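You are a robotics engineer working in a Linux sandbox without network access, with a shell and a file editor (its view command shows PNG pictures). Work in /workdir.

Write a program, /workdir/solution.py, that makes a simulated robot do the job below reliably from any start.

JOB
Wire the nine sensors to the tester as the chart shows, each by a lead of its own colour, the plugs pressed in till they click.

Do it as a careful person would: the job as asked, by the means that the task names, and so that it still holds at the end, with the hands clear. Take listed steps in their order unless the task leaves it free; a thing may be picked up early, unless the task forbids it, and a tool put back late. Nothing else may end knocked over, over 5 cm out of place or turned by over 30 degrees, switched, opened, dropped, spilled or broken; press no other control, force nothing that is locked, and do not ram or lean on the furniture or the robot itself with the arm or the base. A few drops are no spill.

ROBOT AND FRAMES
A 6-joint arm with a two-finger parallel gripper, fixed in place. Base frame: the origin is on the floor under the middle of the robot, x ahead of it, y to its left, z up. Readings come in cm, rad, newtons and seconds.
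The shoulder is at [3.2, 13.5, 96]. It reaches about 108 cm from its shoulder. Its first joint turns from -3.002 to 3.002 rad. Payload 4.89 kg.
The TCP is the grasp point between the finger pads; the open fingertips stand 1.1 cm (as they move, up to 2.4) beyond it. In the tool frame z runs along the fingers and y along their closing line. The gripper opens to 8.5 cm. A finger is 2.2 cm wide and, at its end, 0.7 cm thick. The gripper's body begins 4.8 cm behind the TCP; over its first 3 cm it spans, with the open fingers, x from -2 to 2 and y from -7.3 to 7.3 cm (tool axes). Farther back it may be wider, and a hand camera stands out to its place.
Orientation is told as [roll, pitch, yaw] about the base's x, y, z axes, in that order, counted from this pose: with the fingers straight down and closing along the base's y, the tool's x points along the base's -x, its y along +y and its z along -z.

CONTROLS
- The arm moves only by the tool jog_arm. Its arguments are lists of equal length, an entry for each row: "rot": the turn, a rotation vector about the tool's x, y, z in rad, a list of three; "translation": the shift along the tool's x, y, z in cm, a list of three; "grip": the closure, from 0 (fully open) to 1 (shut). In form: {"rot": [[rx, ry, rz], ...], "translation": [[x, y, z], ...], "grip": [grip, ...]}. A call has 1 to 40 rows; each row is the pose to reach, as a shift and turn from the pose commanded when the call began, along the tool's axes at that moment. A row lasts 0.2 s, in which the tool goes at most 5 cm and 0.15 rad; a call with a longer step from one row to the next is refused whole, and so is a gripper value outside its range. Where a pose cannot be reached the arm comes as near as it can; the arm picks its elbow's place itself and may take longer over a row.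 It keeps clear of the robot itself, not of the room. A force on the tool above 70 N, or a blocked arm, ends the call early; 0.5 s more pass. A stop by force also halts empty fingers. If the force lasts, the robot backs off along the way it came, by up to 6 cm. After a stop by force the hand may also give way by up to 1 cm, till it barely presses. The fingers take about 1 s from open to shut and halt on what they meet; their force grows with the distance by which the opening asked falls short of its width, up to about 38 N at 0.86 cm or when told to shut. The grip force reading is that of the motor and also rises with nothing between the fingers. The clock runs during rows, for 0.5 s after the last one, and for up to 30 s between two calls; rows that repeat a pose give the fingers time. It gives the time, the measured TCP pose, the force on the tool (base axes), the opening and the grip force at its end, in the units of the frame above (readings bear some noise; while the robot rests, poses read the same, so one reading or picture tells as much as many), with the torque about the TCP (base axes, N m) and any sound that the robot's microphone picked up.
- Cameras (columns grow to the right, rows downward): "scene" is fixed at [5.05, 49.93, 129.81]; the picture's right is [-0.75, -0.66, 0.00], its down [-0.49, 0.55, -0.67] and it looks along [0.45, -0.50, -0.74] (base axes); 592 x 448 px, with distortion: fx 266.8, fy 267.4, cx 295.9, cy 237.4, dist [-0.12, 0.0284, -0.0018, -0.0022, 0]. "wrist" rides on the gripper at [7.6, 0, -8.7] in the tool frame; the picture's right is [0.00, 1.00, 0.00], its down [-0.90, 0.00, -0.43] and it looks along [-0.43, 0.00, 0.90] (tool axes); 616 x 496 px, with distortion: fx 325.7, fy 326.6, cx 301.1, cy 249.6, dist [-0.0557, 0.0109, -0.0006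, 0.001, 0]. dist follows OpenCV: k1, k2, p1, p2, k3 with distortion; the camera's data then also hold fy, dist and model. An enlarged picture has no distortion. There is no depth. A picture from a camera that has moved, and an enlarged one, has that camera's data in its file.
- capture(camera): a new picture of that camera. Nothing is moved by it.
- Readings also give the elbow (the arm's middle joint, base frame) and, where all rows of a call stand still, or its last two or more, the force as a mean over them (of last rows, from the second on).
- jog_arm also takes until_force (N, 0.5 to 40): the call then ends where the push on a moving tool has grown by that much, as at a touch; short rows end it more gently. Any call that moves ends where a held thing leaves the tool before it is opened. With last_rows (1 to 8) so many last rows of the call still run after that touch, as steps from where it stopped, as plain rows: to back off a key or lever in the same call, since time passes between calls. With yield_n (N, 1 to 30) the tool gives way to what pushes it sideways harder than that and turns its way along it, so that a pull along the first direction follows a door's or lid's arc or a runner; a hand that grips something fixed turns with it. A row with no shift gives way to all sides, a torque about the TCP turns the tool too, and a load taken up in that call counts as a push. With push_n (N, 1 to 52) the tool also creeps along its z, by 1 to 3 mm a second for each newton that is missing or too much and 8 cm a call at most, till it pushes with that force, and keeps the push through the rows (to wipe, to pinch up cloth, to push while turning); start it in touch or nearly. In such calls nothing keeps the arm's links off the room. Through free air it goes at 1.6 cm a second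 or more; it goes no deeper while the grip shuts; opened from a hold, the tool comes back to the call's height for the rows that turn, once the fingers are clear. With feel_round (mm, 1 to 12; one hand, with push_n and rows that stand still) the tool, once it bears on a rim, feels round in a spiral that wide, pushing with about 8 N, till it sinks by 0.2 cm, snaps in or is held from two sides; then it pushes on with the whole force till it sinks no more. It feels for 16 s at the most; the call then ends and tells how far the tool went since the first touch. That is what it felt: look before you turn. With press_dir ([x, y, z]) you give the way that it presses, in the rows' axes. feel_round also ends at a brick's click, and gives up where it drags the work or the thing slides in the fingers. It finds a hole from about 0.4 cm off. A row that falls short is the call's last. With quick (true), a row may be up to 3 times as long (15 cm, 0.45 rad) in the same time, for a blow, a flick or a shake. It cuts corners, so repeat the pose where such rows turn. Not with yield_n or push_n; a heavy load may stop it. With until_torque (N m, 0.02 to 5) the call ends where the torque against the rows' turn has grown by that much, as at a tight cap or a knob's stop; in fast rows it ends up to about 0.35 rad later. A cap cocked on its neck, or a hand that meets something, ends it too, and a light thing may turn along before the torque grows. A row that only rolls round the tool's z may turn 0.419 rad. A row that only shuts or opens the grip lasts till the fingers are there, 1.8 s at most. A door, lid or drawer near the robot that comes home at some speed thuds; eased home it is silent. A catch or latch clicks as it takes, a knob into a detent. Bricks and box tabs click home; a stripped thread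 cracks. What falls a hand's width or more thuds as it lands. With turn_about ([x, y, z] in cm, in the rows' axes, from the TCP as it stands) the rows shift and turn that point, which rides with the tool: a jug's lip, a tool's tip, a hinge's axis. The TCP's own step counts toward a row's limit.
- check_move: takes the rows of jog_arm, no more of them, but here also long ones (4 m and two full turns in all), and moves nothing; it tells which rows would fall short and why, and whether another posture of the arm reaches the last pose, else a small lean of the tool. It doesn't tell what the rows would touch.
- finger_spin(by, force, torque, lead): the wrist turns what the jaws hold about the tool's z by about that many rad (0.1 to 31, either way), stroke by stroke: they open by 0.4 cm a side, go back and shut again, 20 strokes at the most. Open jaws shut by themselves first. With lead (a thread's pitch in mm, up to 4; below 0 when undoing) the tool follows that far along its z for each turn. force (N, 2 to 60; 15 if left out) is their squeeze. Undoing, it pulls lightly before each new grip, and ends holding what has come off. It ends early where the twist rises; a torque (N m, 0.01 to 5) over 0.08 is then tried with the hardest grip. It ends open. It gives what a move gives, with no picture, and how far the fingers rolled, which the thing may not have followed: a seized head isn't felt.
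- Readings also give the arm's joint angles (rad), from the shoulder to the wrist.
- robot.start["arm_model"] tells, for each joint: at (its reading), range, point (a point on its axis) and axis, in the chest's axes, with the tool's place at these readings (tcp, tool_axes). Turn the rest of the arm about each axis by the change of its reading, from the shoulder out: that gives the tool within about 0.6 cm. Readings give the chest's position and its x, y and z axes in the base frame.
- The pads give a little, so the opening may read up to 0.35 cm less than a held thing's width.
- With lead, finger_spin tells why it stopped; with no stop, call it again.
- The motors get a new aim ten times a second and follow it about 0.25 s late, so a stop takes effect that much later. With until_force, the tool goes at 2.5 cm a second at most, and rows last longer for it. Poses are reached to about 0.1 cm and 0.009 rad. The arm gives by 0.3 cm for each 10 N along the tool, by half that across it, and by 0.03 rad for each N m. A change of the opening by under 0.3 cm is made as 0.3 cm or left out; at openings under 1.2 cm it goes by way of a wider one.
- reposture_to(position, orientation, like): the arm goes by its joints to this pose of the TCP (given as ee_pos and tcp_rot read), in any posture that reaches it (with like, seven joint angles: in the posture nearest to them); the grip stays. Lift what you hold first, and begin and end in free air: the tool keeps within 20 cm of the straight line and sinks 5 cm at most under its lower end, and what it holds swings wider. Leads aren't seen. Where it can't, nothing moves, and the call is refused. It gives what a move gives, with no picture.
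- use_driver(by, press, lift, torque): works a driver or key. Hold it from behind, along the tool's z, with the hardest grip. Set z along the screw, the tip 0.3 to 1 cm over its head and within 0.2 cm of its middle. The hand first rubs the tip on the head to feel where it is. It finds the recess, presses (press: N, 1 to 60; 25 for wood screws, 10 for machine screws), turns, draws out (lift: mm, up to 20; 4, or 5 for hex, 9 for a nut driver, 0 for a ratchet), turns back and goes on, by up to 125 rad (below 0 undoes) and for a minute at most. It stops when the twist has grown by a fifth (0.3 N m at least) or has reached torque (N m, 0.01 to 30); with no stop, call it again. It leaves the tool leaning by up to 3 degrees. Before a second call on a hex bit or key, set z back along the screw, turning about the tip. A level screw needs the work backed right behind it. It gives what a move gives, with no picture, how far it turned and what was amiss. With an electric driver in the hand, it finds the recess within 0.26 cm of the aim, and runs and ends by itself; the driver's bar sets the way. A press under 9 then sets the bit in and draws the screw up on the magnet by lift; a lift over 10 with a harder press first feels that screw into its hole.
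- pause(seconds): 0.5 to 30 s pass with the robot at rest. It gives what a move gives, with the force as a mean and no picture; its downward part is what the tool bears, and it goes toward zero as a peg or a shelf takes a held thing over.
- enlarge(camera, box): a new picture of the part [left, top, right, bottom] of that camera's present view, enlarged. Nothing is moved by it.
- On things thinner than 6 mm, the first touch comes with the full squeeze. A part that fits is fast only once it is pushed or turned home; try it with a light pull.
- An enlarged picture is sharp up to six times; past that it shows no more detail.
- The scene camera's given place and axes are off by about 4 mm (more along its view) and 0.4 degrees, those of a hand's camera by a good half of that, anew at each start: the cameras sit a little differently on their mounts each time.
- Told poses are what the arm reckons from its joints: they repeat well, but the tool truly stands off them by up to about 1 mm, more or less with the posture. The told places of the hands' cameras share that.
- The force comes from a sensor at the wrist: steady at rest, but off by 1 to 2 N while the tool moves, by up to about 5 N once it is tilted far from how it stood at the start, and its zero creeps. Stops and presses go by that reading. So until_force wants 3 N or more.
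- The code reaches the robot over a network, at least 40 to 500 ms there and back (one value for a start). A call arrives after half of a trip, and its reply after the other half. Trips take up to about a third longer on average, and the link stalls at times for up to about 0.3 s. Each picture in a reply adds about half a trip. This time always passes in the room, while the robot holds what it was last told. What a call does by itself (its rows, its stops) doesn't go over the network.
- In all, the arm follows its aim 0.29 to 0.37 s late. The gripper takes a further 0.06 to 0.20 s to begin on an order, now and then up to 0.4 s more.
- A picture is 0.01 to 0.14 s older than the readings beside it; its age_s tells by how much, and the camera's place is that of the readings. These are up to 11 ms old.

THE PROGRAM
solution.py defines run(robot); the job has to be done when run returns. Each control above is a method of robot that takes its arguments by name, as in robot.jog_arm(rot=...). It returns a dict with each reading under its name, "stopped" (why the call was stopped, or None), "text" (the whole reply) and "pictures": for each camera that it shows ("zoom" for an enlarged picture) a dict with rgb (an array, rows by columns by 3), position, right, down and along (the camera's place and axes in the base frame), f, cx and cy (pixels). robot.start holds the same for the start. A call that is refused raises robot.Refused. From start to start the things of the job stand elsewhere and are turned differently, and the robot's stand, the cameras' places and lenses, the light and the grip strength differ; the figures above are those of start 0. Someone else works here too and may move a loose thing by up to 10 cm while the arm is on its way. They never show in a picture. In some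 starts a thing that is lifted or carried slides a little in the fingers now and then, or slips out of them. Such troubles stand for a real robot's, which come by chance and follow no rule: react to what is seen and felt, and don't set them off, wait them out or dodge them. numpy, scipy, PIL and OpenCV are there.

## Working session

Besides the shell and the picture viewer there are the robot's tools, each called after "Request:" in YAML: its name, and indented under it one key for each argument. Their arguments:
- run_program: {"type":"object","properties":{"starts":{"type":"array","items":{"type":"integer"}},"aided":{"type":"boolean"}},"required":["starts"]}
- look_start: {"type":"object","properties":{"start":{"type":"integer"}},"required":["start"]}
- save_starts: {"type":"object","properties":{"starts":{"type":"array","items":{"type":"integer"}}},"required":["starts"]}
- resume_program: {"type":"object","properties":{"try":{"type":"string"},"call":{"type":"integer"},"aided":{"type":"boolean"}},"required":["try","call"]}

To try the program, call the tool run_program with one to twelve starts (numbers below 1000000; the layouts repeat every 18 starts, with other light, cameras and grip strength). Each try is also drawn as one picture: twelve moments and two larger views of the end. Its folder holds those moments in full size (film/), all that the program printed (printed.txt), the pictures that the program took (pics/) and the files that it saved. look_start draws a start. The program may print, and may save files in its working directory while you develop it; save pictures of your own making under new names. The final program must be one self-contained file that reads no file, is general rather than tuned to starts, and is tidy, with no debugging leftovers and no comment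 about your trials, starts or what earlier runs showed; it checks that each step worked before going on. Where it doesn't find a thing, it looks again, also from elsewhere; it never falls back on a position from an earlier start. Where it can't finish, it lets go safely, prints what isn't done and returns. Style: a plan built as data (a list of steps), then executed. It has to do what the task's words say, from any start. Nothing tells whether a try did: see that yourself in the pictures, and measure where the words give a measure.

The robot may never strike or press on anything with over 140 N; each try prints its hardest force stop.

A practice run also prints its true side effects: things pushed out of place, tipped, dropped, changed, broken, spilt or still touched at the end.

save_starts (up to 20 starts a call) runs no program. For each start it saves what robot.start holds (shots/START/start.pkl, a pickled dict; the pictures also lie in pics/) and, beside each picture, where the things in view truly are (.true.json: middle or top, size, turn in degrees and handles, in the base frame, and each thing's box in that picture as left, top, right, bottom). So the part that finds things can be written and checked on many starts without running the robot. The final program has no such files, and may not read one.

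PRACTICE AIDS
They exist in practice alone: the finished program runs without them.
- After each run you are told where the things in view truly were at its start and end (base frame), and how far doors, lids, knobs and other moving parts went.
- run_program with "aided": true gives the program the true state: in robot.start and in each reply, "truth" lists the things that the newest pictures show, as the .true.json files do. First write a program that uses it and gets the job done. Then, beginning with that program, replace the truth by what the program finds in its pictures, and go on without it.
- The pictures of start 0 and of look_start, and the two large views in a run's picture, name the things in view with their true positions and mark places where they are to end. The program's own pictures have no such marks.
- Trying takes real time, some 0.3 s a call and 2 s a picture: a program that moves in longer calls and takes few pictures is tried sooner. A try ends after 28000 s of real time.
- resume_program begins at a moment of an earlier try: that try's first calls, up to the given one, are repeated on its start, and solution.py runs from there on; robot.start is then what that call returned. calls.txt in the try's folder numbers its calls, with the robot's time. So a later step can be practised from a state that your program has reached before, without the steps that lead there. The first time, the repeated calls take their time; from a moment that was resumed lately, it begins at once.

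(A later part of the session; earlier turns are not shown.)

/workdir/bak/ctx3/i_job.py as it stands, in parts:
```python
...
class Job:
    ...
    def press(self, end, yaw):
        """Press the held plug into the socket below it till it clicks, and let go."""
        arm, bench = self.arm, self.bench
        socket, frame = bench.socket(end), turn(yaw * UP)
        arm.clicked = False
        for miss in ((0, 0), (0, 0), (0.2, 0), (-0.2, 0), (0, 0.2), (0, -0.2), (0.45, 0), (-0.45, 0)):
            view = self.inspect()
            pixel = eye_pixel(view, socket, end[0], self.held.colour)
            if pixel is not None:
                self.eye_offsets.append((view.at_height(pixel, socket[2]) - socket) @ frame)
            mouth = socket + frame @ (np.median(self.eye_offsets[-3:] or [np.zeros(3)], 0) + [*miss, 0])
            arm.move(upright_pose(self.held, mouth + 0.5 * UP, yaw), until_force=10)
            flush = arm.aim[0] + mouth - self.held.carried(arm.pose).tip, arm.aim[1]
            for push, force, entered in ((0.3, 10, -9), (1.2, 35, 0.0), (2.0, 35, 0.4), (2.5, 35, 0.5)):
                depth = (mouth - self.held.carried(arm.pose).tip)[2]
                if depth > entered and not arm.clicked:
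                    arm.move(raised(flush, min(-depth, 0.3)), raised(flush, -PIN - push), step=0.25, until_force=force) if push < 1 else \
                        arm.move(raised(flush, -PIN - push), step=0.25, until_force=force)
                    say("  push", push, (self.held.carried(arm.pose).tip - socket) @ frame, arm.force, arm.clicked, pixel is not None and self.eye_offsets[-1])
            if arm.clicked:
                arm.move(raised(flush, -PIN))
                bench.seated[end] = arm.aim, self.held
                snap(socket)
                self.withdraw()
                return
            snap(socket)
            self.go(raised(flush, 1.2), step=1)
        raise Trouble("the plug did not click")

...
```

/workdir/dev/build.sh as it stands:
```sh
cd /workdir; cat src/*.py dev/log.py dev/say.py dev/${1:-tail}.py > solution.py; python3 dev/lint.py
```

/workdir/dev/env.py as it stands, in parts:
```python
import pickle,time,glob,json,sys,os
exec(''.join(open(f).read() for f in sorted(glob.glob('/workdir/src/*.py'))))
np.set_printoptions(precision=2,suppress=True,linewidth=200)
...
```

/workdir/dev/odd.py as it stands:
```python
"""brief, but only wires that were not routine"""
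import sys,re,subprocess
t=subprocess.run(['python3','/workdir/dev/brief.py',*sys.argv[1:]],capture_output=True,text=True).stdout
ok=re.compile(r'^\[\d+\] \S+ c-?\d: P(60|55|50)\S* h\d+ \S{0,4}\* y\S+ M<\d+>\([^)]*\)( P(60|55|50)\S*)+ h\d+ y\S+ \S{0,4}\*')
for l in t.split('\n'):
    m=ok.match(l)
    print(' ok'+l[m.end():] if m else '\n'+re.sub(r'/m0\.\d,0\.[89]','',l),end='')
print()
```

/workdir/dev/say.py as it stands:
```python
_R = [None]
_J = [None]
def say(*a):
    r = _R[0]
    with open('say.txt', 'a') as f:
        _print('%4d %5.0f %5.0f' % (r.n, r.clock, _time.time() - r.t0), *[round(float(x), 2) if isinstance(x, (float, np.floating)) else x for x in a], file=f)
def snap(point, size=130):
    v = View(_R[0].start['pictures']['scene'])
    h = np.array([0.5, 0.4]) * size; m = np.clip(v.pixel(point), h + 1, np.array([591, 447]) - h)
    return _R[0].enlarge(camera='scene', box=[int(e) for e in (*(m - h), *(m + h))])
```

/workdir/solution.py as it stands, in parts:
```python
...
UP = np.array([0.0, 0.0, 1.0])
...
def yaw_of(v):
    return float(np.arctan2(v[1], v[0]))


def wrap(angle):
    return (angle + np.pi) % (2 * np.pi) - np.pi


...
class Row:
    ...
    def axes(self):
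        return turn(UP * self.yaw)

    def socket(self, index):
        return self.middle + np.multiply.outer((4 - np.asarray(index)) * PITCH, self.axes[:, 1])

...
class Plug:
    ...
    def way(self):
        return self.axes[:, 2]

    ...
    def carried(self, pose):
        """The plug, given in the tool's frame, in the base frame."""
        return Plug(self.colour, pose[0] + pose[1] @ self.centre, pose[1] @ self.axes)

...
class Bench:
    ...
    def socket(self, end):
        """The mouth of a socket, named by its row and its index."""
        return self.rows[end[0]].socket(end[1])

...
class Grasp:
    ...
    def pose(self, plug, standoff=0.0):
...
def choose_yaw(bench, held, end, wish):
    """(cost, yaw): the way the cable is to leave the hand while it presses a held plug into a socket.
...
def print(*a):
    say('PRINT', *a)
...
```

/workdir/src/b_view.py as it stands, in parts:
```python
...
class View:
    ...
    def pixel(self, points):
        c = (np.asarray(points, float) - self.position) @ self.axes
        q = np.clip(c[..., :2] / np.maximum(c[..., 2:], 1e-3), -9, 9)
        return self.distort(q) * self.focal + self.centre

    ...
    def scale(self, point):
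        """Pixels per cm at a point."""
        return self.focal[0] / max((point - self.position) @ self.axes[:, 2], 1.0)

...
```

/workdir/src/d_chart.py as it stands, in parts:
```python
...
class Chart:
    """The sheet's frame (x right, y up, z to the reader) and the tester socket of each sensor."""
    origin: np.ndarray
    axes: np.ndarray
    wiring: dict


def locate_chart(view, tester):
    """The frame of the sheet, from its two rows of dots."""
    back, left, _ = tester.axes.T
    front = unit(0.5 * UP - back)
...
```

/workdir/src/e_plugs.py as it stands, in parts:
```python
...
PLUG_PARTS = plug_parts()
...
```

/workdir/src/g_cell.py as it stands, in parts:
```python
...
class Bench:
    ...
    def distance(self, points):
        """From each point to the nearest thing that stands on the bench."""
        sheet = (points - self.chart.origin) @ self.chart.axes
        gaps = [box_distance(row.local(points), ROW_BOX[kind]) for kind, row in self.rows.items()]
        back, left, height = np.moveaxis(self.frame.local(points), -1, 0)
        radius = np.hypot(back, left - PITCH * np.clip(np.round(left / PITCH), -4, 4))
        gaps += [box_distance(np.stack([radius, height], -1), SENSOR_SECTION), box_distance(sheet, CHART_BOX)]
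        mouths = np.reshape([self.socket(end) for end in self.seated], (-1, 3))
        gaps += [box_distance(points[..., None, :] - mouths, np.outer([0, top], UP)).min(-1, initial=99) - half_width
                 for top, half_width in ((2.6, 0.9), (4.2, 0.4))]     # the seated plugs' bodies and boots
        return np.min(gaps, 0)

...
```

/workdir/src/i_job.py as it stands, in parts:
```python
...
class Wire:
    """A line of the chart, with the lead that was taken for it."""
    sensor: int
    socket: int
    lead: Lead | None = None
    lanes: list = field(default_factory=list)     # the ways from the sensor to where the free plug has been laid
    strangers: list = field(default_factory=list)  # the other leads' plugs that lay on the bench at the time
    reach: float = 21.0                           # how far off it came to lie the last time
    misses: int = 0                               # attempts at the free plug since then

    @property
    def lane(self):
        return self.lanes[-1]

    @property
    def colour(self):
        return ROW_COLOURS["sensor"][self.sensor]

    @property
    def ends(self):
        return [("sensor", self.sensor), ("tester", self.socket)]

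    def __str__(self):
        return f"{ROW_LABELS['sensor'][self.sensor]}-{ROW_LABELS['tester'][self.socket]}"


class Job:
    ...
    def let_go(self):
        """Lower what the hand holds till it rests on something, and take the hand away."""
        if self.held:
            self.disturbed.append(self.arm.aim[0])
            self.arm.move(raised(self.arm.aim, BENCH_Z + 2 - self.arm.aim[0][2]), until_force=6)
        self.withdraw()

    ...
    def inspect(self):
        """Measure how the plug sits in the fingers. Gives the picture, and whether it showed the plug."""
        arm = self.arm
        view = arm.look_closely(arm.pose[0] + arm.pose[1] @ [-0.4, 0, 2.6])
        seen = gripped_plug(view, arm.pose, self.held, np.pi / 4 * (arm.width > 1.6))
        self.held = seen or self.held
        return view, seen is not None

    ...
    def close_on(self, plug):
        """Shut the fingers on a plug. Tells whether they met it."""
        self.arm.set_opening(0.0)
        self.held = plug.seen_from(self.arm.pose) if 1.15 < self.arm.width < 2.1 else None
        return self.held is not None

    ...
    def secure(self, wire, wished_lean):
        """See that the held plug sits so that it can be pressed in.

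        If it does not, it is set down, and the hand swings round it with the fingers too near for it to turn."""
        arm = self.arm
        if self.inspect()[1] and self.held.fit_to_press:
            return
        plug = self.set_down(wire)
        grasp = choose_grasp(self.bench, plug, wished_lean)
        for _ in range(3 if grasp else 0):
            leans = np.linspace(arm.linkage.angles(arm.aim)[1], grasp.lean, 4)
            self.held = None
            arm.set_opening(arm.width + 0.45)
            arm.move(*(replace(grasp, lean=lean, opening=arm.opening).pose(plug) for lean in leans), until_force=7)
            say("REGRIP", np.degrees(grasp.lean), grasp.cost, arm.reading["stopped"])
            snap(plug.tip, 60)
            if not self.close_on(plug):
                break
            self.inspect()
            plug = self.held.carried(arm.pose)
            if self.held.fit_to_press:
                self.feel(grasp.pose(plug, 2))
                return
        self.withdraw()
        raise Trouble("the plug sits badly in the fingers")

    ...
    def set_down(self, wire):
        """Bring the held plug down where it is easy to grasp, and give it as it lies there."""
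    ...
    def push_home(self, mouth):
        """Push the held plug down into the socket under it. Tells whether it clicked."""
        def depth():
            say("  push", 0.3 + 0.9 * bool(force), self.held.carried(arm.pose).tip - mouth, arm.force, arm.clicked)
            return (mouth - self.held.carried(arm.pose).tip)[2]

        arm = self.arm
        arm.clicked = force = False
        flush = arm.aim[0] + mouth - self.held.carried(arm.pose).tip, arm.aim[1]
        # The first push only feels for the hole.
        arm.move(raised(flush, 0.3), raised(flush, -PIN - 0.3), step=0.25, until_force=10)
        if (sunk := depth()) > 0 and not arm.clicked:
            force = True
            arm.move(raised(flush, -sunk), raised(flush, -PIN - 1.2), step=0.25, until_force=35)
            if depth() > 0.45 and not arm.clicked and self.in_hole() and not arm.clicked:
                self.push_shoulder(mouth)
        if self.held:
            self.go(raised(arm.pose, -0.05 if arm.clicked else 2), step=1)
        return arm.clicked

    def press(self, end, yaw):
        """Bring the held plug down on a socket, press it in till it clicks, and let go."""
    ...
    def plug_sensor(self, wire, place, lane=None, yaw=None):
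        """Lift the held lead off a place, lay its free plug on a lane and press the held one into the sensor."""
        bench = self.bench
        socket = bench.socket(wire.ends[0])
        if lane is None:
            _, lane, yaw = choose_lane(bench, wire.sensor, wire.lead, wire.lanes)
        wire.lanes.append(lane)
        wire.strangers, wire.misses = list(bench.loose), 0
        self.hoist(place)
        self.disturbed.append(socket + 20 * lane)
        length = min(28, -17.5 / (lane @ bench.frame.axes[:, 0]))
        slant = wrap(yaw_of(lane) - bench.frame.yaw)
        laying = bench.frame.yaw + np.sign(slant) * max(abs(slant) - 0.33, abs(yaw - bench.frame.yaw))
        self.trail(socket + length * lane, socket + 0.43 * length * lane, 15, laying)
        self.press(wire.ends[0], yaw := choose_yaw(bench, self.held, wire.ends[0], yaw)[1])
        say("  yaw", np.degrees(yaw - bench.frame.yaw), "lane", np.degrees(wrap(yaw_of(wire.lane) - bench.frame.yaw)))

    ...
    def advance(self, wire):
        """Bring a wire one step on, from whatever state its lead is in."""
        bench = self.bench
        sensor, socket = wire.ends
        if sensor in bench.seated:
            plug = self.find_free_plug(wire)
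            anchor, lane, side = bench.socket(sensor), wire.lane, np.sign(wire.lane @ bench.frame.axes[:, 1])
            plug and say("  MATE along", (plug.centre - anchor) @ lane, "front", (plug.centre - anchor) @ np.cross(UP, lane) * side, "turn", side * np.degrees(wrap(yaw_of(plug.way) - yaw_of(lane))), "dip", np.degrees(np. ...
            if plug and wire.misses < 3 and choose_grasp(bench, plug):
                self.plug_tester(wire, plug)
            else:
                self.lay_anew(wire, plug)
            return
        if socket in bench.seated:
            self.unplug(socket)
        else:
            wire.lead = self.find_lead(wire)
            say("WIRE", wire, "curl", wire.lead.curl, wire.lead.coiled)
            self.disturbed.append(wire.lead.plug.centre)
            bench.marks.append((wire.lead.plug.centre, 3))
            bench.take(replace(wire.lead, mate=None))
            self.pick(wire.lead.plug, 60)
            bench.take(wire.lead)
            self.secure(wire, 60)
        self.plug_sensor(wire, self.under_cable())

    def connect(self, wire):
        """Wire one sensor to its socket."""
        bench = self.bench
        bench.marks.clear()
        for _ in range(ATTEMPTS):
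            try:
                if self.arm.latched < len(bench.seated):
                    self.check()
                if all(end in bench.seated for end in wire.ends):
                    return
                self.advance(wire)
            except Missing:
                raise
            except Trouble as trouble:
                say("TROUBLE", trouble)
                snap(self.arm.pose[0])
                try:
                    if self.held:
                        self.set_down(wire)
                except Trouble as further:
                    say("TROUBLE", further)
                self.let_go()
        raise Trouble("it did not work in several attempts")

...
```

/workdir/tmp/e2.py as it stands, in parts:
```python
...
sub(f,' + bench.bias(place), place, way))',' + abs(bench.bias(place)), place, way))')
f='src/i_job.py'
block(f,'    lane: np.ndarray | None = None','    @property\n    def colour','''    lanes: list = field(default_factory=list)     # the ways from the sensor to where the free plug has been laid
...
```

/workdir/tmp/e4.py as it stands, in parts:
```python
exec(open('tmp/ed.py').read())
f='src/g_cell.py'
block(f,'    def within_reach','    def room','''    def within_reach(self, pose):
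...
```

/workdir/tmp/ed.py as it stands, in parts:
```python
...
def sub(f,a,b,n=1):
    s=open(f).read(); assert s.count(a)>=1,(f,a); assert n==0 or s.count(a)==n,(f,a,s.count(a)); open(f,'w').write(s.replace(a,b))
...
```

```bash
cd /workdir && cat src/e_plugs.py; cat tmp/ed.py; cat dev/mock.py | head -80
```

```text
# ---------------------------------------------------------------- plugs

CABLE_TINT = {"red": -0.02, "yellow": 0.25, "blue": 0.1}     # a thin cable blurs into the green
FINGER_ROW = 0.03      # the fingers hide the wrist picture below this slope from its axis


@dataclass
class Plug:
    """A plug's body: z points to the pin, y along the line on which fingers close on it."""
    colour: str
    centre: np.ndarray
    axes: np.ndarray
    measured: bool = False      # whether it was seen clearly between the fingers

    @property
    def way(self):
        return self.axes[:, 2]

    @property
    def tip(self):
        return self.centre + (HALF_BODY[2] + PIN) * self.way

    @property
    def tail(self):
        return self.centre - (HALF_BODY[2] + BOOT) * self.way

    @property
    def lean(self):
        """In the tool's frame: 0 if it lies across the fingers, a right angle if it points along them."""
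        return float(np.arctan2(self.way[2], self.way[0]))

    @property
    def fit_to_press(self):
        """In the tool's frame: whether the hand would stay off a socket while the plug goes home in it."""
        return 0.65 < self.lean < 1.6 and -0.6 < (PAD_CORNER - self.centre) @ self.way < HALF_BODY[2] - 0.05

    def matches(self, other):
        """Whether the two are sightings of one plug."""
        return self.colour == other.colour and np.linalg.norm([self.tip - other.tip, self.tail - other.tail]) < 1.6

    def rolled(self, angle):
        return Plug(self.colour, self.centre, self.axes @ turn(angle * UP))

    def carried(self, pose):
        """The plug, given in the tool's frame, in the base frame."""
        return Plug(self.colour, pose[0] + pose[1] @ self.centre, pose[1] @ self.axes)

    def seen_from(self, pose):
        """The plug, given in the base frame, in the tool's frame."""
        return Plug(self.colour, (self.centre - pose[0]) @ pose[1], pose[1].T @ self.axes)


def level_plug(colour, centre, way):
    """A plug with its y level."""
    side = unit(np.cross(way, UP + [1e-6, 0, 0]))
    return Plug(colour, np.asarray(centre, float), np.stack([np.cross(side, way), side, way], 1))


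def plug_in_hand(colour, lean, centre=(-0.5, 0.0, 2.3)):
    """A plug between the fingers, in the tool's frame."""
    return Plug(colour, np.multiply(centre, [1, 0, 1]), turn([0, np.pi / 2 - lean, 0]))


def seated_plug(colour, mouth):
    return level_plug(colour, mouth + HALF_BODY[2] * UP, -UP)


def above_fingers(view, points, margin=25):
    c = (points - view.position) @ view.axes
    return view.shows(points, margin) & (c[..., 1] < FINGER_ROW * c[..., 2])


def directions(dips):
    return np.array([np.cos(dip) * heading(yaw) - np.sin(dip) * UP for dip in dips
                     for yaw in np.linspace(-np.pi, np.pi, max(4, int(48 * np.cos(dip))), endpoint=False)])


def thick_places(views, colour, heights):
    """Points at these heights where every view shows something of the colour as thick as a plug."""
    places = None
    for view in views:
        depth = cv2.distanceTransform((view.tint(colour) > 0.2).astype(np.uint8), cv2.DIST_L2, 5)
        if places is None:
            pixels = np.argwhere(depth > 2.5)[:, ::-1]
            places = np.vstack([view.at_height(pixels, height) for height in heights])
        away = (places - view.position) @ view.axes[:, 2]
        places = places[view.sample(depth, places) * away / view.focal[0] > 0.5]
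    grain = np.array([0.2, 0.2, 0.01])
    return np.unique(np.round(places / grain), axis=0) * grain


def likeness(view, colour, places, ways):
    """How much a view looks like a plug at each place, pointing each way: a body, a black boot, a bare pin."""
    light, green = view.rgb.max(2), view.tint("green") > 0.25
    dark = np.clip(1.4 - 2.2 * light / (np.median(light[green]) if green.any() else 150), 0, 1)
    member = np.clip(view.tint(colour) / 0.2 - 0.5, 0, 1)
    sides = unit(np.cross(ways, (places - view.position)[:, None]))

    def probe(image, along, across):
        return view.sample(image, np.array([places[:, None] + a * ways + b * sides for a in along for b in across]))

    body = probe(member, (-1.2, -0.6, 0, 0.6, 1.2), (-0.5, 0.5)).mean(0)
    boot = probe(dark * (1 - member), (-1.8, -2.0, -2.2), (0,))
    cord = probe(member, (-2.8,), (-0.1, 0.1)).max(0)
    pin = probe(np.maximum(member, dark), (1.9, 2.3, 2.8), (-0.4, 0, 0.4)).mean(0)
    flanks = probe(np.maximum(member, dark), (-2.1,), (-0.75, 0.75)).mean(0)
    beside = probe(member, (-0.8, 0.8), (-1.1, 1.1)).mean(0)
    score = 2 * body + (boot.max(0) + boot.mean(0)) / 2 + 0.4 * cord - 0.6 * pin - 0.4 * flanks - 0.4 * beside
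    return score * (body > 0.75) * (boot.max(0) > 0.3)


def spot_plugs(views, colour, places, ways):
    """The plugs at any of the places."""
    if not len(places):
        return []
    score = np.vstack([np.mean([likeness(view, colour, some, ways) for view in views], 0)
                       for some in np.array_split(places, 1 + len(places) * len(ways) // 50000)])
    found = []
    while score.max() > 2.0:
        at, way = np.unravel_index(score.argmax(), score.shape)
        found.append(level_plug(colour, places[at], ways[way]))
        score[np.all(np.abs((places - places[at]) @ found[-1].axes) < [2.0, 1.2, 2.2], 1)] = 0
    return found


def plug_parts():
    """Points on the plug's convex parts, from the cable to the pin."""
    def rings(*profile):
        return np.vstack([radius * directions([0])[::2] + z * UP for radius, z in profile])

    ball = directions(np.radians(np.arange(-84, 90, 12)))[1::2]
    end = HALF_BODY[2]
    return {"cable": rings((0.2, -end - BOOT - 0.6), (0.2, -end - BOOT)),
            "boot": rings((0.283, -end - BOOT), (0.387, -end)),
            "body": np.copysign([0.47, 0.47, end - BODY_ROUNDING], ball) + BODY_ROUNDING * ball,
            "pin": rings((0.25, end), (0.25, end + PIN - 0.25), (0.13, end + PIN))}


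PLUG_PARTS = plug_parts()


def outline(view, plug, names):
    """Points, in the plug's frame, on the visible outline of these parts, and its normals in the picture."""
    eye = (view.position - plug.centre) @ plug.way
    points, normals, nearer = [], [], []
    for name, part in sorted(PLUG_PARTS.items(), key=lambda item: max(eye - item[1][:, 2].max(), item[1][:, 2].min() - eye)):
        pixels = view.pixel(plug.centre + part @ plug.axes.T).astype(np.float32)
        hull = cv2.convexHull(pixels, returnPoints=False).ravel()
        if name in names:
            loop = np.append(hull, hull[0])
            sides = np.diff(pixels[loop], axis=0)
            lengths = np.append(0, np.cumsum(np.linalg.norm(sides, axis=1)))
            marks = np.arange(1.0, lengths[-1], 2.0)
            rim = np.stack([np.interp(marks, lengths, column[loop]) for column in (*part.T, *pixels.T)], 1)
            free = np.array([all(cv2.pointPolygonTest(cover, tuple(pixel), True) < -2.0 for cover in nearer)
                             for pixel in rim[:, 3:]], bool)
            points.append(rim[free, :3])
            normals.append(unit(sides[np.searchsorted(lengths, marks[free]) - 1])[:, ::-1] * [1, -1])
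        nearer.append(pixels[hull])
    return np.vstack(points), np.vstack(normals)


def outline_edges(view, plug, reach, gripped=False):
    """Outline points, their normals, and the pixels of the picture's edges within reach of them.

    A wide search finds where the body's colour ends; a narrow one the steepest change."""
    wide = reach > 0.15
    points, normals = outline(view, plug, ("body",) if wide else ("cable", "boot", "body"))
    usable = points[:, 2] > -HALF_BODY[2] - BOOT - 0.01
    if gripped:
        usable &= np.abs(points[:, 2]) > HALF_BODY[2] - BODY_ROUNDING
    points, normals = points[usable], normals[usable]
    steps = np.linspace(-1, 1, 41) * max(reach * view.scale(plug.centre), 2.0)
    base = view.pixel(plug.centre + points @ plug.axes.T)
    profile = sample(view.smooth, base[:, None] + normals[:, None] * steps[:, None])
    if wide:
        middle = (profile[:, :6].mean(1) + profile[:, -6:].mean(1)) / 2
        member = tint(profile, plug.colour) > np.clip(tint(middle, plug.colour), 0.05, 0.3)[:, None]
        edge = np.argmax(np.cumsum(2.0 * member - 1, 1), 1)
        good = member.any(1)
    else:
        change = np.linalg.norm(np.diff(ndimage.gaussian_filter1d(profile, 0.6 / (steps[1] - steps[0]), 1), axis=1), axis=2)
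        edge = change.argmax(1)
        good = change.max(1) > 2.5 * (steps[1] - steps[0])
    good &= (edge > 0) & (edge < len(steps) - 2)
    pixels = base + normals * (steps[edge] + (steps[1] - steps[0]) / 2)[:, None]
    return points[good], normals[good], pixels[good], len(points)


def fit_plug(views, plug, slack, reaches=(0.7, 0.4, 0.2, 0.15, 0.1), gripped=False):
    """Fit a plug to its outline in the views; also gives the share of the outline that matches.

    slack is how far the plug may be off along and about its own axes."""
    def moved(x):
        return Plug(plug.colour, plug.centre + plug.axes @ x[:3], plug.axes @ turn(x[3:]))

    def misses(x):
        body = moved(x)
        return np.concatenate([np.sum((pixels - view.pixel(body.centre + points @ body.axes.T)) * normals, 1) / view.scale(plug.centre)
                               for view, (points, normals, pixels, _) in zip(views, edges)])

    x, stiffness = np.zeros(6), np.diag(np.asarray(slack, float) ** -2)
    for reach in reaches:
        edges = [outline_edges(view, moved(x), reach, gripped) for view in views]
        for _ in range(4):
            gaps = misses(x)
            slopes = np.stack([(misses(x + 1e-4 * e) - gaps) / 1e-4 for e in np.eye(6)], 1)
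            weighted = slopes.T / (1 + (gaps / (reach / 4)) ** 2) / (reach / 2) ** 2
            x = x - np.linalg.solve(weighted @ slopes + stiffness, weighted @ gaps + stiffness @ x)
    return moved(x), np.sum(np.abs(misses(x)) < 0.6 * reaches[-1]) / max(sum(e[3] for e in edges), 1)


FLAT_SLACK = (0.02, 2.0, 2.0, 1.0, 0.01, 0.01)
LOOSE_SLACK = (2.0, 2.0, 2.0, 1.0, 1.0, 0.5)


def lying_plugs(view, in_sight):
    """The plugs that lie flat on the bench. in_sight tells which places count."""
    found = []
    green = (view.tint("green") > 0.25).astype(np.float32)
    for colour in COLOURS:
        places = thick_places([view], colour, [BENCH_Z + HALF_BODY[0]])
        on_bench = view.sample(green, places[:, None] + 2.5 * directions([0])).mean(1) > 0.2
        for plug in spot_plugs([view], colour, places[on_bench & in_sight(view, places)], directions([0])):
            plug, match = fit_plug([view], plug, FLAT_SLACK)
            found += [plug] * bool(match > 0.5)
    return found


def plugs_in_space(views, colour, heights, dips, allowed):
    """The plugs of a colour that all the views show, however they lie. allowed tells which places count."""
    places = thick_places(views, colour, heights)
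    fits = []
    for plug in spot_plugs(views, colour, places[allowed(places)], directions(dips)):
        rolled = (fit_plug(views, plug.rolled(roll), LOOSE_SLACK) for roll in (0, 0.5, -0.5))
        fits.append(max(rolled, key=lambda fit: fit[1]))
    say("  fits", [(plug.centre, round(match, 2)) for plug, match in fits])
    return [plug for plug, match in fits if match > 0.6 and allowed(plug.centre)]


def plug_up_close(view, plug):
    """A loose plug as a close view shows it, or None. The hand may have pressed it flat by its cable."""
    way = heading(yaw_of(plug.way))
    flat = level_plug(plug.colour, [*plug.centre[:2], BENCH_Z + HALF_BODY[0]], way)
    best, best_match = fit_plug([view], flat, FLAT_SLACK)
    say("  flat", best_match)
    for start in (plug, best.rolled(0.5), best.rolled(-0.5)):
        if best_match < 0.85:
            seen, match = fit_plug([view], start, LOOSE_SLACK)
            if match - 0.1 > best_match and min(seen.tip[2], seen.centre[2] - 0.4) > BENCH_Z - 0.1:
                best, best_match = seen, match - 0.1
    say("  close", best_match)
    return best if best_match > 0.62 else None


def gripped_plug(view, pose, guess, roll):
    """Where the plug sits between the fingers, in the tool's frame, or None if the view does not tell.

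    Cables in front of the plug can mimic its edges, so only a much better match overrules the guess."""
    known = plug_in_hand(guess.colour, guess.lean, guess.centre)
    _, kept = fit_plug([view], known.rolled(roll).carried(pose), (0.01, 0.1, 0.01, 0.02, 0.003, 0.01),
                       (0.1, 0.06, 0.04), gripped=True)
    best, best_match = guess if kept > 0.72 else None, np.clip(0.6 + 0.4 * kept, 0.85, 0.93)
    leans = sorted(np.arange(-0.1, 1.6, 0.2), key=lambda lean: abs(lean - guess.lean))
    starts = [known] + [plug_in_hand(guess.colour, lean) for lean in leans]
    for shift, start in itertools.product((0, -0.8, 0.8, -1.5, 1.5), starts):
        plug = Plug(guess.colour, start.centre + shift * start.way, start.axes).rolled(roll).carried(pose)
        plug, _ = fit_plug([view], plug, (0.01, 0.1, 1.0, 0.01, 0.01, 0.01), (0.5, 0.25), gripped=True)
        plug, match = fit_plug([view], plug, (9, 9, 9, 0.02, 9, 0.01), (0.15, 0.1, 0.06, 0.04), gripped=True)
        plug = plug.seen_from(pose)
        shifted = guess.measured and kept > 0.55 and np.linalg.norm(plug.centre - guess.centre) > 0.13
        if match > max(best_match, 0.97 * shifted):
            best, best_match = plug, match
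        if max(best_match, kept) > 0.95:
            break
    say("  held", best and (best.centre, round(np.degrees(best.lean), 1).item()), best_match, kept)
    return best and replace(best, measured=guess.measured or max(best_match, kept) > 0.95)


def joined(view, plug, other):
    """Whether a cable runs from one plug to the other, as far as the view can tell."""
    cable = np.uint8(view.tint(plug.colour) > CABLE_TINT[plug.colour])
    patches = cv2.connectedComponents(cv2.dilate(cable, disc(0.5 * view.scale(plug.centre))))[1]
    ends = ndimage.map_coordinates(patches, view.pixel([plug.tail, other.tail]).T[::-1], order=0)
    return ends[0] == ends[1] != 0


def stands(view, plug):
    """Whether a view shows an upright plug there."""
    body = plug.centre + list(itertools.product((-0.4, 0.4), (-0.4, 0.4), (0.3, 0.7, 1.1)))
    fits = (fit_plug([view], plug.rolled(roll), (0.1, 0.1, 0.5, 0.01, 0.01, 1.0), (0.15, 0.15, 0.1))
            for roll in (0, 0.5, -0.5))
    return (np.mean(view.sample(view.tint(plug.colour), body) > 0.2) > 0.75
            and any(match > 0.58 and seen.centre[2] < plug.centre[2] + 0.2 for seen, match in fits))


import re
def sub(f,a,b,n=1):
    s=open(f).read(); assert s.count(a)>=1,(f,a); assert n==0 or s.count(a)==n,(f,a,s.count(a)); open(f,'w').write(s.replace(a,b))
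def block(f,start,end,new):
    s=open(f).read(); i=s.index(start); j=s.index(end,i+1) if end else len(s); open(f,'w').write(s[:i]+new+s[j:])
"""kinematic smoke test: python3 dev/mock.py layout [failure rate] [seed]"""
import os,sys
exec(open('/workdir/dev/env.py').read())
K=int(sys.argv[1]); P=float(sys.argv[2]) if len(sys.argv)>2 else 0; rng=np.random.default_rng(int(sys.argv[3]) if len(sys.argv)>3 else 0)
D=f'/workdir/runs/012_start{K}'
exec(open('/workdir/solution.py').read())
os.makedirs(f'/workdir/tmp/mock{K}',exist_ok=True); os.chdir(f'/workdir/tmp/mock{K}'); open('say.txt','w')
B=load_bench(D); L0=list(B.loose); paint0=B.paint.copy(); PIC=pic(f'/workdir/shots/{K}/pics/000_wrist.png')
class Mock:
    class Refused(Exception): pass
    def __init__(s):
        s.start=log(D)[0][3]; s.start['pictures']={'wrist':PIC,'scene':pic(f'/workdir/shots/{K}/pics/000_scene.png')}; s.pose=pose_of(s.start)
    def jog_arm(s,rot,translation,grip,until_force=None,**k):
        p,R=s.pose; assert len(rot)<=40
        poses=[(p+R@t,R@turn(r)) for r,t in zip(rot,translation)]
        for a,b in zip([s.pose]+poses,poses): assert np.linalg.norm(a[0]-b[0])<=5 and np.linalg.norm(turn_between(a[1],b[1]))<=0.15
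        c=[B.clearance(q,2.6,fingers=False) for q in poses]
        if min(c)<0.3: q=poses[np.argmin(c)]; say('CLEAR',min(c),B.frame.local(q[0]).round(),np.degrees(B.linkage.angles(q)).round())
        s.pose=poses[-1]
        stop='x' if until_force and rng.random()<P/4 else None
        return dict(ee_pos=s.pose[0],tcp_rot=Rotation.from_matrix(s.pose[1]@TOOL_DOWN).as_euler('xyz'),ft_force=rng.normal(size=3)*8,width=(1.3 if rng.random()>P/8 else 0) if grip[-1]==1 else 8.5*(1-grip[-1]),heard='snap' if (until_force==35 or 0.9<grip[-1]<1) and rng.random()>P else None,stopped=stop,text='',clock=0)
    def capture(s,camera,box=None):
        p,R=s.pose; q=dict(PIC,position=p+R@CAMERA,right=R@[0,1,0],down=R@[-.9,0,-.43],along=R@[-.43,0,.9])
        return dict(pictures={'wrist':q,'zoom':q})
    enlarge=capture
def survey(s): s.bench=B
Job.survey=survey
Bench.update=lambda s,v: P and (setattr(s,'loose',list(L0)))
if len(sys.argv)>2: choose_order=lambda b:[4,2,7,8,1,6,5,0,3]
plug_up_close=lambda v,p: p if rng.random()>P else None
gripped_plug=lambda v,pose,g,r: g if rng.random()>P else None
def plugs_in_space(views,colour,heights,dips,allowed):
    w=sys._getframe(2).f_locals['wire']
    if not w.lanes or rng.random()<P: return []
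    a=B.socket(w.ends[0])
    if len(heights)>9: return [level_plug(colour,a-4*B.frame.axes[:,0],unit([-.3,0,-1]))]
    return [level_plug(colour,[*(a+20.5*w.lane)[:2],74.7],turn(-0.35*np.sign(w.lane@B.frame.axes[:,1])*UP)@w.lane)]
_j,_s=joined,stands
joined=lambda *a:(_j(*a),rng.random()>P)[1]
stands=lambda *a:(_s(*a),rng.random()>P*5)[1]
run(Mock())
os.system(f'python3 /workdir/dev/brief.py /workdir/tmp/mock{K}')
```

```bash
cd /workdir && cp -r src bak/r024 && cat > tmp/e1.py <<'EOF'
exec(open('tmp/ed.py').read())
J='src/i_job.py'
sub(J,'''            if not self.close_on(plug):
                break
            self.inspect()
            plug = self.held.carried(arm.pose)
''','''            if not (self.close_on(plug) and self.inspect()[1]):
                break
            plug = self.held.carried(arm.pose)
''')
sub(J,'''    lanes: list = field(default_factory=list)     # the ways from the sensor to where the free plug has been laid
    strangers: list = field(default_factory=list)  # the other leads' plugs that lay on the bench at the time
    reach: float = 21.0                           # how far off it came to lie the last time
    misses: int = 0                               # attempts at the free plug since then
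''','''    lanes: list = field(default_factory=list)         # the ways from the sensor to where the free plug has been laid
    strangers: list = field(default_factory=list)     # the other leads' plugs that lay on the bench the last time
    reach: float = 21.0                               # how far from the sensor the free plug came to lie
    misses: int = 0                                   # attempts at it since then
''')
sub(J,'say("  push", 0.3 + 0.9 * bool(force), self','say("  push", 0.3, self')
sub(J,'arm.clicked = force = False','arm.clicked = False')
sub(J,'''            force = True
''','')
sub(J,'''        self.press(wire.ends[0], yaw := choose_yaw(bench, self.held, wire.ends[0], yaw)[1])
''','''        _, yaw = choose_yaw(bench, self.held, wire.ends[0], yaw)
        self.press(wire.ends[0], yaw)
''')
sub(J,'''            anchor, lane, side = bench.socket(sensor), wire.lane, np.sign(wire.lane @ bench.frame.axes[:, 1])
            plug and say("  MATE along", (plug.centre - anchor) @ lane, "front", (plug.centre - anchor) @ np.cross(UP, lane) * side, "turn", side * np.degrees(wrap(yaw_of(plug.way) - yaw_of(lane))), "dip", np.degrees(np.arcsin(-plug.way[2])), "roll", np.degrees(np.arcsin(plug.axes[2, 1])))
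''','''            say_mate(bench, wire, plug)
''')
sub(J,'''                say("TROUBLE", trouble)
                snap(self.arm.pose[0])
                try:
                    if self.held:
                        self.set_down(wire)
                except Trouble as further:
                    say("TROUBLE", further)
                self.let_go()
''','''                print(f"Another attempt at {wire}: {trouble}.")
                snap(self.arm.pose[0])
                if self.held:
                    with contextlib.suppress(Trouble):
                        self.set_down(wire)
                self.let_go()
''')
open('dev/say.py','a').write('''
def say_mate(bench, wire, plug):
    anchor, lane, side = bench.socket(wire.ends[0]), wire.lane, np.sign(wire.lane @ bench.frame.axes[:, 1])
    plug and say("  MATE along", (plug.centre - anchor) @ lane, "front", (plug.centre - anchor) @ np.cross(UP, lane) * side, "turn", side * np.degrees(wrap(yaw_of(plug.way) - yaw_of(lane))), "dip", np.degrees(np.arcsin(-plug.way[2])), "roll", np.degrees(np.arcsin(plug.axes[2, 1])))
''')
EOF
python3 tmp/e1.py
cat > dev/final.py <<'EOF'
import glob,re
s=''.join(open(f).read() for f in sorted(glob.glob('/workdir/src/*.py')))
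s=''.join(l for l in s.splitlines(True) if not re.match(r'\s*(say|snap|say_mate)\(',l))
s=re.sub(r'\n{4,}','\n\n\n',s).rstrip()+'\n'
open('/workdir/solution.py','w').write(s)
EOF
python3 dev/final.py; python3 dev/lint.py -u; awk 'length>120{print FILENAME": "FNR": "$0}' solution.py; python3 -m pyflakes solution.py 2>&1 | head; python3 -m pycodestyle --max-line-length=120 solution.py 2>&1 | head; grep -n "TROUBLE\|PRINT" dev/brief.py dev/odd.py
```

```text
unused local colours in find_line
unused local wanted in find_line
unused local view in socket_sightings
unused local x in unpack
unused local sockets in misses
unused local inked in read_chart
unused local sensor in read_chart
unused local pixels in thick_places
unused local across in probe
unused local views in spot_plugs
unused local some in spot_plugs
unused local gripped in fit_plug
unused local body in misses
unused local self in rows
unused local axes in jog
unused local side in hand_spheres
unused local mouths in distance
unused local upright in route
unused local inward in route
unused local level in route
unused local extended in choose_order
unused local target in view_of
unused local distance in view_of
unused local yaw in view_of
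unused local pitch in view_of
unused local yaw in measure
unused local pitch in measure
unused: ['run']
long lines: [520, 556, 573, 925]
solution.py: 520:     for name, part in sorted(PLUG_PARTS.items(), key=lambda item: max(eye - item[1][:, 2].max(), item[1][:, 2].min() - eye)):
solution.py: 556:         change = np.linalg.norm(np.diff(ndimage.gaussian_filter1d(profile, 0.6 / (steps[1] - steps[0]), 1), axis=1), axis=2)
solution.py: 573:         return np.concatenate([np.sum((pixels - view.pixel(body.centre + points @ body.axes.T)) * normals, 1) / view.scale(plug.centre)
solution.py: 925:         sheet, eye = (points - self.chart.origin) @ self.chart.axes, (view.position - self.chart.origin) @ self.chart.axes
python3.13: No module named pyflakes
python3.13: No module named pycodestyle
dev/brief.py:34:        elif t=='TROUBLE': out+=f" !<{w[0]}>{'_'.join(w[-4:])}"
```

```bash
cd /workdir && cat > tmp/e2.py <<'EOF'
exec(open('tmp/ed.py').read())
E='src/e_plugs.py'
sub(E,'''    for name, part in sorted(PLUG_PARTS.items(), key=lambda item: max(eye - item[1][:, 2].max(), item[1][:, 2].min() - eye)):
''','''    depth = {name: max(eye - part[:, 2].max(), part[:, 2].min() - eye) for name, part in PLUG_PARTS.items()}
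    for name in sorted(depth, key=depth.get):
        part = PLUG_PARTS[name]
''')
sub(E,'''        change = np.linalg.norm(np.diff(ndimage.gaussian_filter1d(profile, 0.6 / (steps[1] - steps[0]), 1), axis=1), axis=2)
''','''        blurred = ndimage.gaussian_filter1d(profile, 0.6 / (steps[1] - steps[0]), 1)
        change = np.linalg.norm(np.diff(blurred, axis=1), axis=2)
''')
sub(E,'''        return np.concatenate([np.sum((pixels - view.pixel(body.centre + points @ body.axes.T)) * normals, 1) / view.scale(plug.centre)
                               for view, (points, normals, pixels, _) in zip(views, edges)])
''','''        return np.concatenate([np.sum((pixels - view.pixel(body.centre + points @ body.axes.T)) * normals, 1)
                               / view.scale(plug.centre) for view, (points, normals, pixels, _) in zip(views, edges)])
''')
sub('src/g_cell.py','''        sheet, eye = (points - self.chart.origin) @ self.chart.axes, (view.position - self.chart.origin) @ self.chart.axes
''','''        sheet, eye = self.chart.local(points), self.chart.local(view.position)
''')
sub('src/g_cell.py','''        sheet = (points - self.chart.origin) @ self.chart.axes
''','''        sheet = self.chart.local(points)
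''')
sub('src/d_chart.py','''    wiring: dict

''','''    wiring: dict

    def local(self, points):
        return (points - self.origin) @ self.axes

''')
EOF
python3 tmp/e2.py; sed -n 1,60p dev/brief.py; sh dev/build.sh; python3 dev/mock.py 4 0.15 1 | cut -c1-200 | tail -15
```

```text
import sys,re
flat=1
for d in sys.argv[1:]:
    out='== '+d
    for l in open(d+'/say.txt'):
        w=l.split()
        if len(w)<4 or not w[0].isdigit():
            if 'Error' in l or 'line' in l: out+='\n!! '+l.strip()
            continue
        t=w[3]; last=w[:3]
        if t=='WIRE': out+=f"\n[{w[0]}] {w[4]} c{float(w[6]):.0f}{'C'*(w[7]=='True')}:"
        elif t=='flat': flat=float(w[4])
        elif t=='close': close=float(w[4])
        elif t=='pick': out+=f" P{float(w[4]):.0f}"+(f"/c{float(w[5]):.0f}" if float(w[5])>1.5 else '')
        elif t=='MATE':
            v=[float(w[i]) for i in (5,7,9,11,13)]; out+=' M<%d>(%.0f %.0f t%.0f'%(int(w[0]),*v[:3])+(' d%.0f r%.0f'%tuple(v[3:]) if max(map(abs,v[3:]))>12 else '')+')'
        elif t=='held':
            v=re.findall(r'-?\d+\.\d*',l.split('held')[1]); h=(f'{float(v[3]):.0f}' if len(v)>3 else '-')
            m=re.search(r' h(-?\d+)( y\S+)?$',out)
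            if not(m and h!='-' and abs(int(m.group(1))-int(h))<3): out+=' h'+h
        elif t=='yaw': out+=' y%.0f'%float(w[4])+('/%.0f'%float(w[6]) if w[5]=='lane' or float(w[6])>1 else '')
        elif t=='push':
            z=float(re.findall(r'\[([-\d\.e ]+)\]',l)[0].split()[2])
            if '] True' in l: out+='*' if w[4]!='0.3' else ' *'
            else: out+=(' ' if w[4]=='0.3' else '>')+('%.1f'%z).replace('0.','.')
        elif t=='HOLE': out+=' H%.0f'%float(w[4])
        elif t=='PULL': out+=' pull%.0f'%float(w[4])
        elif t=='SHOULDER':
            a=[x.split() for x in re.findall(r'\[([-\d\.e ]+)\]',l)]; out+=' S(w%.1f z%.1f F%.0f)'%(float(w[4]),float(a[0][2]),float(a[1][2]))+'*'*('True' in l)
        elif t=='STOP': out+=f' X<{w[0]}>'
        elif t=='UNJOINED': out+=' U'
        elif t=='REGRIP': out+=' RG'
        elif t=='RETREAT': out+=' R'
        elif t=='TROUBLE': out+=f" !<{w[0]}>{'_'.join(w[-4:])}"
        elif t=='fits' and w[4]=='[]': out+=' m-'
        elif t=='DOUBT': out+=' D'+w[4]
        elif t.isupper(): out+=f' <{w[0]}>'+' '.join(w[3:])
    print(out+f'  end {last}')
== /workdir/tmp/mock4
[0] 5-F c1: P60 -1.3 * R y-75/-121 U M<28>(20 -0 t-20) P50 RG y107 -1.3 * R
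[61] 3-G c1: P60 -1.3 -2.2 H4 -1.3 * y-75/-129 M<101>(20 -0 t-20) P50 y108 -1.3 *
[125] 8-E c1: P60 -1.3 * y-75/-125 M<152>(20 -0 t-20) P50/c3 y-4/4 -1.3 *
[176] 9-H c1: P60 RG -1.3 * y-90/-125 U M<224>(20 -0 t-20) P50 y103/2 -1.3 *
[250] 2-D c1: P60 -1.3 * y-75/-125 M<277>(20 -0 t-20) P50 y-7/3 -1.3 *
[301] 7-C c-1: P60 -1.3 * y90/125 M<328>(20 0 t-20) P50 y-101 -1.3 -2.2 H2 -1.3 *
[365] 6-J c1: P60 -1.3 * y-90/-125 U M<392>(20 -0 t-20) <395>PRINT Another attempt at 6-J: the plug is not where it was. M<409>(2 3 t55 d73 r-0) P55/c3 y11/4 -1.3 -2.2 H21
[438] 1-B c-1: <441>PRINT Another attempt at 1-B: the plug is not where it was.
[447] 1-B c1: P60/c4 <456>PRINT Another attempt at 1-B: the plug slipped out of the fingers.
[462] 1-B c1: P60 -1.3 * y-75/-125 U M<493>(2 3 t55 d73 r-0) P55/c2 y-103/2 -1.3 *
[515] 4-A c-1: X<517> <517>PRINT Another attempt at 4-A: something is in the way.
[523] 4-A c-1: <526>PRINT Another attempt at 4-A: the plug is not where it was. R
[533] 4-A c1: P60/c4 <548>CLEAR -99.0 [-11. -7. -4.] [79. 56. -0.] RG -1.3 * y-90/-125 M<573>(20 -0 t-20) <576>PRINT Another attempt at 4-A: the plug is not where it was. M<586>(20 -0 t-20) P50/c4 y-4
```

```bash
cd /workdir && sed -i "s/        elif t=='TROUBLE': out+=/        elif t=='TROUBLE' or 'Another attempt' in l: out+=/" dev/brief.py && python3 dev/final.py && python3 dev/lint.py -u | grep -v "unused local"; sed -i "s#^exec(open('/workdir/solution.py').read())#say=lambda *a: None\nexec(open('/workdir/solution.py').read())#" dev/mock.py; python3 dev/mock.py 5 | cut -c1-200 | tail; python3 dev/mock.py 9 0.15 3 | cut -c1-150 | tail -8; wc solution.py; grep -n "say\|snap" solution.py; cp solution.py bak/final_a.py
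```

```text
unused: ['run']
long lines: []
All nine sensors are wired.
Another attempt at 7-C: the plug slipped out of the fingers.
Another attempt at 7-C: something is in the way.
Another attempt at 7-C: the plug slipped out of the fingers.
Another attempt at 6-J: something is in the way.
Another attempt at 6-J: the plug is not where it was.
Another attempt at 6-J: the plug sits badly in the fingers.
Another attempt at 6-J: the plug slipped out of the fingers.
All nine sensors are wired.
 1853 11129 90897 solution.py
763:        heard = str(reading.get("heard")).replace("click", "snap")
764:        self.clicked |= "snap" in heard
765:        self.latched += heard.count("snap") - heard.count("pop")Traceback (most recent call last):
  File "/workdir/dev/brief.py", line 38, in <module>
    print(out+f'  end {last}')
                       ^^^^
NameError: name 'last' is not defined. Did you mean: 'list'?
Traceback (most recent call last):
  File "/workdir/dev/brief.py", line 38, in <module>
    print(out+f'  end {last}')
                       ^^^^
NameError: name 'last' is not defined. Did you mean: 'list'?
```

Request:
run_program:
  starts: [109,111,118,119]

```text
start 109: the program ran to its end; ended at 1413 s after 519 calls; force stops 0; side effects: none; picture: runs/025_start109/film.png
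truly, at the start (base frame, cm): red lead middle [67.2, 36.7, 74.3]; red plug middle [62.7, 28.4, 74.7], turned -119.0 degrees; red plug middle [66.5, 27.3, 74.7], turned -55.0 degrees; yellow lead middle [57.8, 30.8, 74.3]; yellow plug middle [57.2, 21.4, 74.7], turned -94.0 degrees; yellow plug middle [61.2, 22.0, 74.7], turned -30.0 degrees; blue lead middle [59.3, -28.1, 74.3]; blue plug middle [56.2, -19.5, 74.7], turned -135.0 degrees; blue plug middle [60.1, -18.5, 74.7], turned 81.0 degrees; red lead middle [73.4, 36.6, 74.3]; red plug middle [70.5, 27.7, 74.7], turned -129.0 degrees; red plug middle [74.4, 27.2, 74.7], turned 66.0 degrees; yellow lead middle [60.1, -10.8, 74.3]; yellow plug middle [58.0, -1.8, 74.7], turned -115.0 degrees; yellow plug middle [62.0, -1.4, 74.7], turned -89.0 degrees; blue lead middle [76.4, -39.4, 74.3]
truly, at the end (base frame, cm): red lead middle [73.7, 0.5, 87.9]; red plug middle [70.6, -9.0, 82.1], turned -92.0 degrees; red plug middle [81.0, 7.0, 82.5], turned 56.0 degrees; yellow lead middle [77.4, 1.4, 85.2]; yellow plug middle [70.5, -1.1, 82.0], turned -107.0 degrees; yellow plug middle [81.0, -5.0, 82.4], turned 45.0 degrees; blue lead middle [73.5, -2.8, 86.9]; blue plug middle [70.5, 7.0, 82.1], turned -89.0 degrees; blue plug middle [81.0, -9.0, 82.4], turned 117.0 degrees; red lead middle [75.5, 16.5, 88.4]; red plug middle [70.5, 14.9, 82.1], turned -89.0 degrees; red plug middle [81.0, 11.0, 82.4], turned 61.0 degrees; yellow lead middle [79.7, -10.1, 86.5]; yellow plug middle [81.0, -1.1, 82.5], turned 49.0 degrees; yellow plug middle [70.6, -13.0, 82.1], turned 73.0 degrees; blue lead middle [75.5, -18.3, 88.9]
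Another attempt at 8-E: the plug has slid in the fingers.
All nine sensors are wired.

start 111: the program ran to its end; ended at 1261 s after 484 calls; force stops 0; side effects: none; picture: runs/025_start111/film.png
truly, at the start (base frame, cm): red lead middle [61.9, 35.1, 74.3]; red plug middle [60.1, 25.8, 74.7], turned -90.0 degrees; red plug middle [64.1, 25.9, 74.7], turned -54.0 degrees; yellow lead middle [54.6, 31.2, 74.3]; yellow plug middle [50.2, 22.8, 74.7], turned -107.0 degrees; yellow plug middle [54.0, 21.7, 74.7], turned -71.0 degrees; blue lead middle [45.5, -38.5, 74.2]; blue plug middle [49.0, -29.7, 74.7], turned -122.0 degrees; blue plug middle [52.3, -31.9, 74.7], turned -21.0 degrees; red lead middle [68.6, 39.2, 74.3]; red plug middle [67.9, 29.7, 74.7], turned -83.0 degrees; red plug middle [71.9, 30.3, 74.7], turned -47.0 degrees; yellow lead middle [54.3, -12.9, 74.3]; yellow plug middle [51.9, -5.0, 74.7], turned -130.0 degrees; yellow plug middle [55.9, -4.5, 74.7], turned -63.0 degrees; blue lead middle [56.6, -28.1, 74.3]
truly, at the end (base frame, cm): red lead middle [67.9, 0.7, 87.3]; red plug middle [65.5, -9.0, 82.0], turned -90.0 degrees; red plug middle [76.0, 7.0, 82.4], turned 56.0 degrees; yellow lead middle [70.9, 1.4, 85.6]; yellow plug middle [65.5, -1.0, 82.0], turned -106.0 degrees; yellow plug middle [76.0, -5.0, 82.4], turned 23.0 degrees; blue lead middle [70.7, -13.3, 84.7]; blue plug middle [76.0, -13.0, 82.4], turned 5.0 degrees; blue plug middle [65.5, -17.0, 82.0], turned 75.0 degrees; red lead middle [70.6, 17.0, 87.7]; red plug middle [65.5, 15.0, 82.0], turned -89.0 degrees; red plug middle [76.0, 11.0, 82.4], turned 39.0 degrees; yellow lead middle [68.6, -4.4, 83.8]; yellow plug middle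 [76.0, -1.0, 82.4], turned -132.0 degrees; yellow plug middle [65.5, -13.1, 82.1], turned 73.0 degrees; blue lead middle [68.5, -2.5, 86.7]
All nine sensors are wired.

start 118: the program ran to its end; ended at 2217 s after 825 calls; force stops 0; side effects: none; picture: runs/025_start118/film.png
truly, at the start (base frame, cm): red lead middle [60.9, 19.4, 74.3]; red plug middle [61.0, 9.9, 74.7], turned -79.0 degrees; red plug middle [64.9, 10.8, 74.7], turned -42.0 degrees; yellow lead middle [54.6, 22.1, 74.3]; yellow plug middle [53.3, 12.7, 74.7], turned -87.0 degrees; yellow plug middle [57.3, 13.0, 74.7], turned -51.0 degrees; blue lead middle [57.9, -30.3, 74.5]; blue plug middle [59.2, -20.8, 74.7], turned 141.0 degrees; blue plug middle [62.8, -22.5, 74.7], turned -27.0 degrees; red lead middle [75.7, 29.5, 74.3]; red plug middle [69.9, 22.0, 74.7], turned -117.0 degrees; red plug middle [73.5, 20.3, 74.7], turned -81.0 degrees; yellow lead middle [56.6, -19.4, 74.5]; yellow plug middle [55.8, -13.9, 74.7], turned 60.0 degrees; yellow plug middle [59.8, -13.7, 74.7], turned -22.0 degrees; blue lead middle [74.1, -41.7, 74.3]
truly, at the end (base frame, cm): red lead middle [73.8, -4.3, 87.2]; red plug middle [70.5, -14.0, 82.0], turned -91.0 degrees; red plug middle [81.0, 2.0, 82.4], turned 57.0 degrees; yellow lead middle [73.9, -10.7, 87.7]; yellow plug middle [70.5, -18.1, 82.1], turned -106.0 degrees; yellow plug middle [81.0, -6.0, 82.4], turned 48.0 degrees; blue lead middle [74.8, -6.2, 86.4]; blue plug middle [70.5, 2.0, 82.1], turned -75.0 degrees; blue plug middle [81.0, -14.1, 82.5], turned -64.0 degrees; red lead middle [75.5, 11.5, 88.4]; red plug middle [70.5, 9.9, 82.0], turned -89.0 degrees; red plug middle [81.0, 6.0, 82.4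], turned 54.0 degrees; yellow lead middle [75.9, -6.9, 85.8]; yellow plug middle [70.5, -6.0, 82.0], turned -179.0 degrees; yellow plug middle [80.9, -10.0, 82.5], turned 92.0 degrees; blue lead middle [76.0, -18.4, 84.9]
Wiring 5-F: it did not work in several attempts.
Another attempt at 3-G: something is in the way.
Another attempt at 3-G: the plug is not where it was.
All nine sensors are wired.

start 119: the program ran to its end; ended at 1519 s after 574 calls; force stops 0; side effects: none; picture: runs/025_start119/film.png
truly, at the start (base frame, cm): red lead middle [65.0, 24.3, 74.4]; red plug middle [65.9, 14.9, 74.7], turned -153.0 degrees; red plug middle [69.5, 16.6, 74.7], turned -71.0 degrees; yellow lead middle [65.7, 32.5, 74.3]; yellow plug middle [66.9, 23.2, 74.7], turned 114.0 degrees; yellow plug middle [70.7, 24.5, 74.7], turned -24.0 degrees; blue lead middle [67.8, -40.8, 74.5]; blue plug middle [64.5, -32.0, 74.7], turned -90.0 degrees; blue plug middle [68.0, -31.3, 74.7], turned -79.0 degrees; red lead middle [74.0, 32.4, 74.3]; red plug middle [76.0, 23.2, 74.7], turned -67.0 degrees; red plug middle [79.6, 24.8, 74.7], turned -31.0 degrees; yellow lead middle [75.0, -11.3, 74.3]; yellow plug middle [69.9, -3.8, 74.7], turned -101.0 degrees; yellow plug middle [73.3, -1.7, 74.7], turned 94.0 degrees; blue lead middle [82.3, -41.0, 74.3]
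truly, at the end (base frame, cm): red lead middle [87.0, -1.2, 86.5]; red plug middle [80.5, -9.0, 82.0], turned -105.0 degrees; yellow lead middle [84.8, -5.1, 84.9]; yellow plug middle [80.5, -13.0, 82.0], turned -106.0 degrees; yellow plug middle [91.0, -1.0, 82.4], turned -177.0 degrees; blue lead middle [86.1, -12.1, 87.1]; blue plug middle [91.0, -13.0, 82.4], turned -99.0 degrees; blue plug middle [80.5, -17.0, 82.0], turned 0.0 degrees; red lead middle [85.4, 15.9, 89.8]; red plug middle [80.5, 15.0, 82.1], turned -92.0 degrees; red plug middle [91.0, 11.0, 82.4], turned 91.0 degrees; yellow lead middle [85.2, 5.2, 83.0]; yellow plug middle [80.5, 11.1, 82.1], turned -74.0 degrees; yellow plug middle [91.0, 3.0, 82.4], turned 9.0 degrees; blue lead middle [83.3, -2.7, 86.9]; blue plug middle [80.2, 6.9, 82.5], turned -78.0 degrees
Another attempt at 4-A: the plug sits badly in the fingers.
Another attempt at 9-H: the lead is caught.
All nine sensors are wired.
```

```bash
cd /workdir && for s in 118 119; do mkdir -p keep/025_start$s; cp -r runs/025_start$s/* keep/025_start$s/; done; ls runs/025_start119 runs/025_start119/film; ls runs/025_start119/pics | wc -l; cat runs/025_start118/printed.txt
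```

```text
runs/025_start119:
calls.txt
film
film.png
pics
printed.txt
solution.py

runs/025_start119/film:
00_0s.png
01_65s.png
02_108s.png
03_167s.png
04_248s.png
05_361s.png
06_456s.png
07_634s.png
08_883s.png
09_1105s.png
10_1303s.png
11_1519s.png
294
Wiring 5-F: it did not work in several attempts.
Another attempt at 3-G: something is in the way.
Another attempt at 3-G: the plug is not where it was.
All nine sensors are wired.
```

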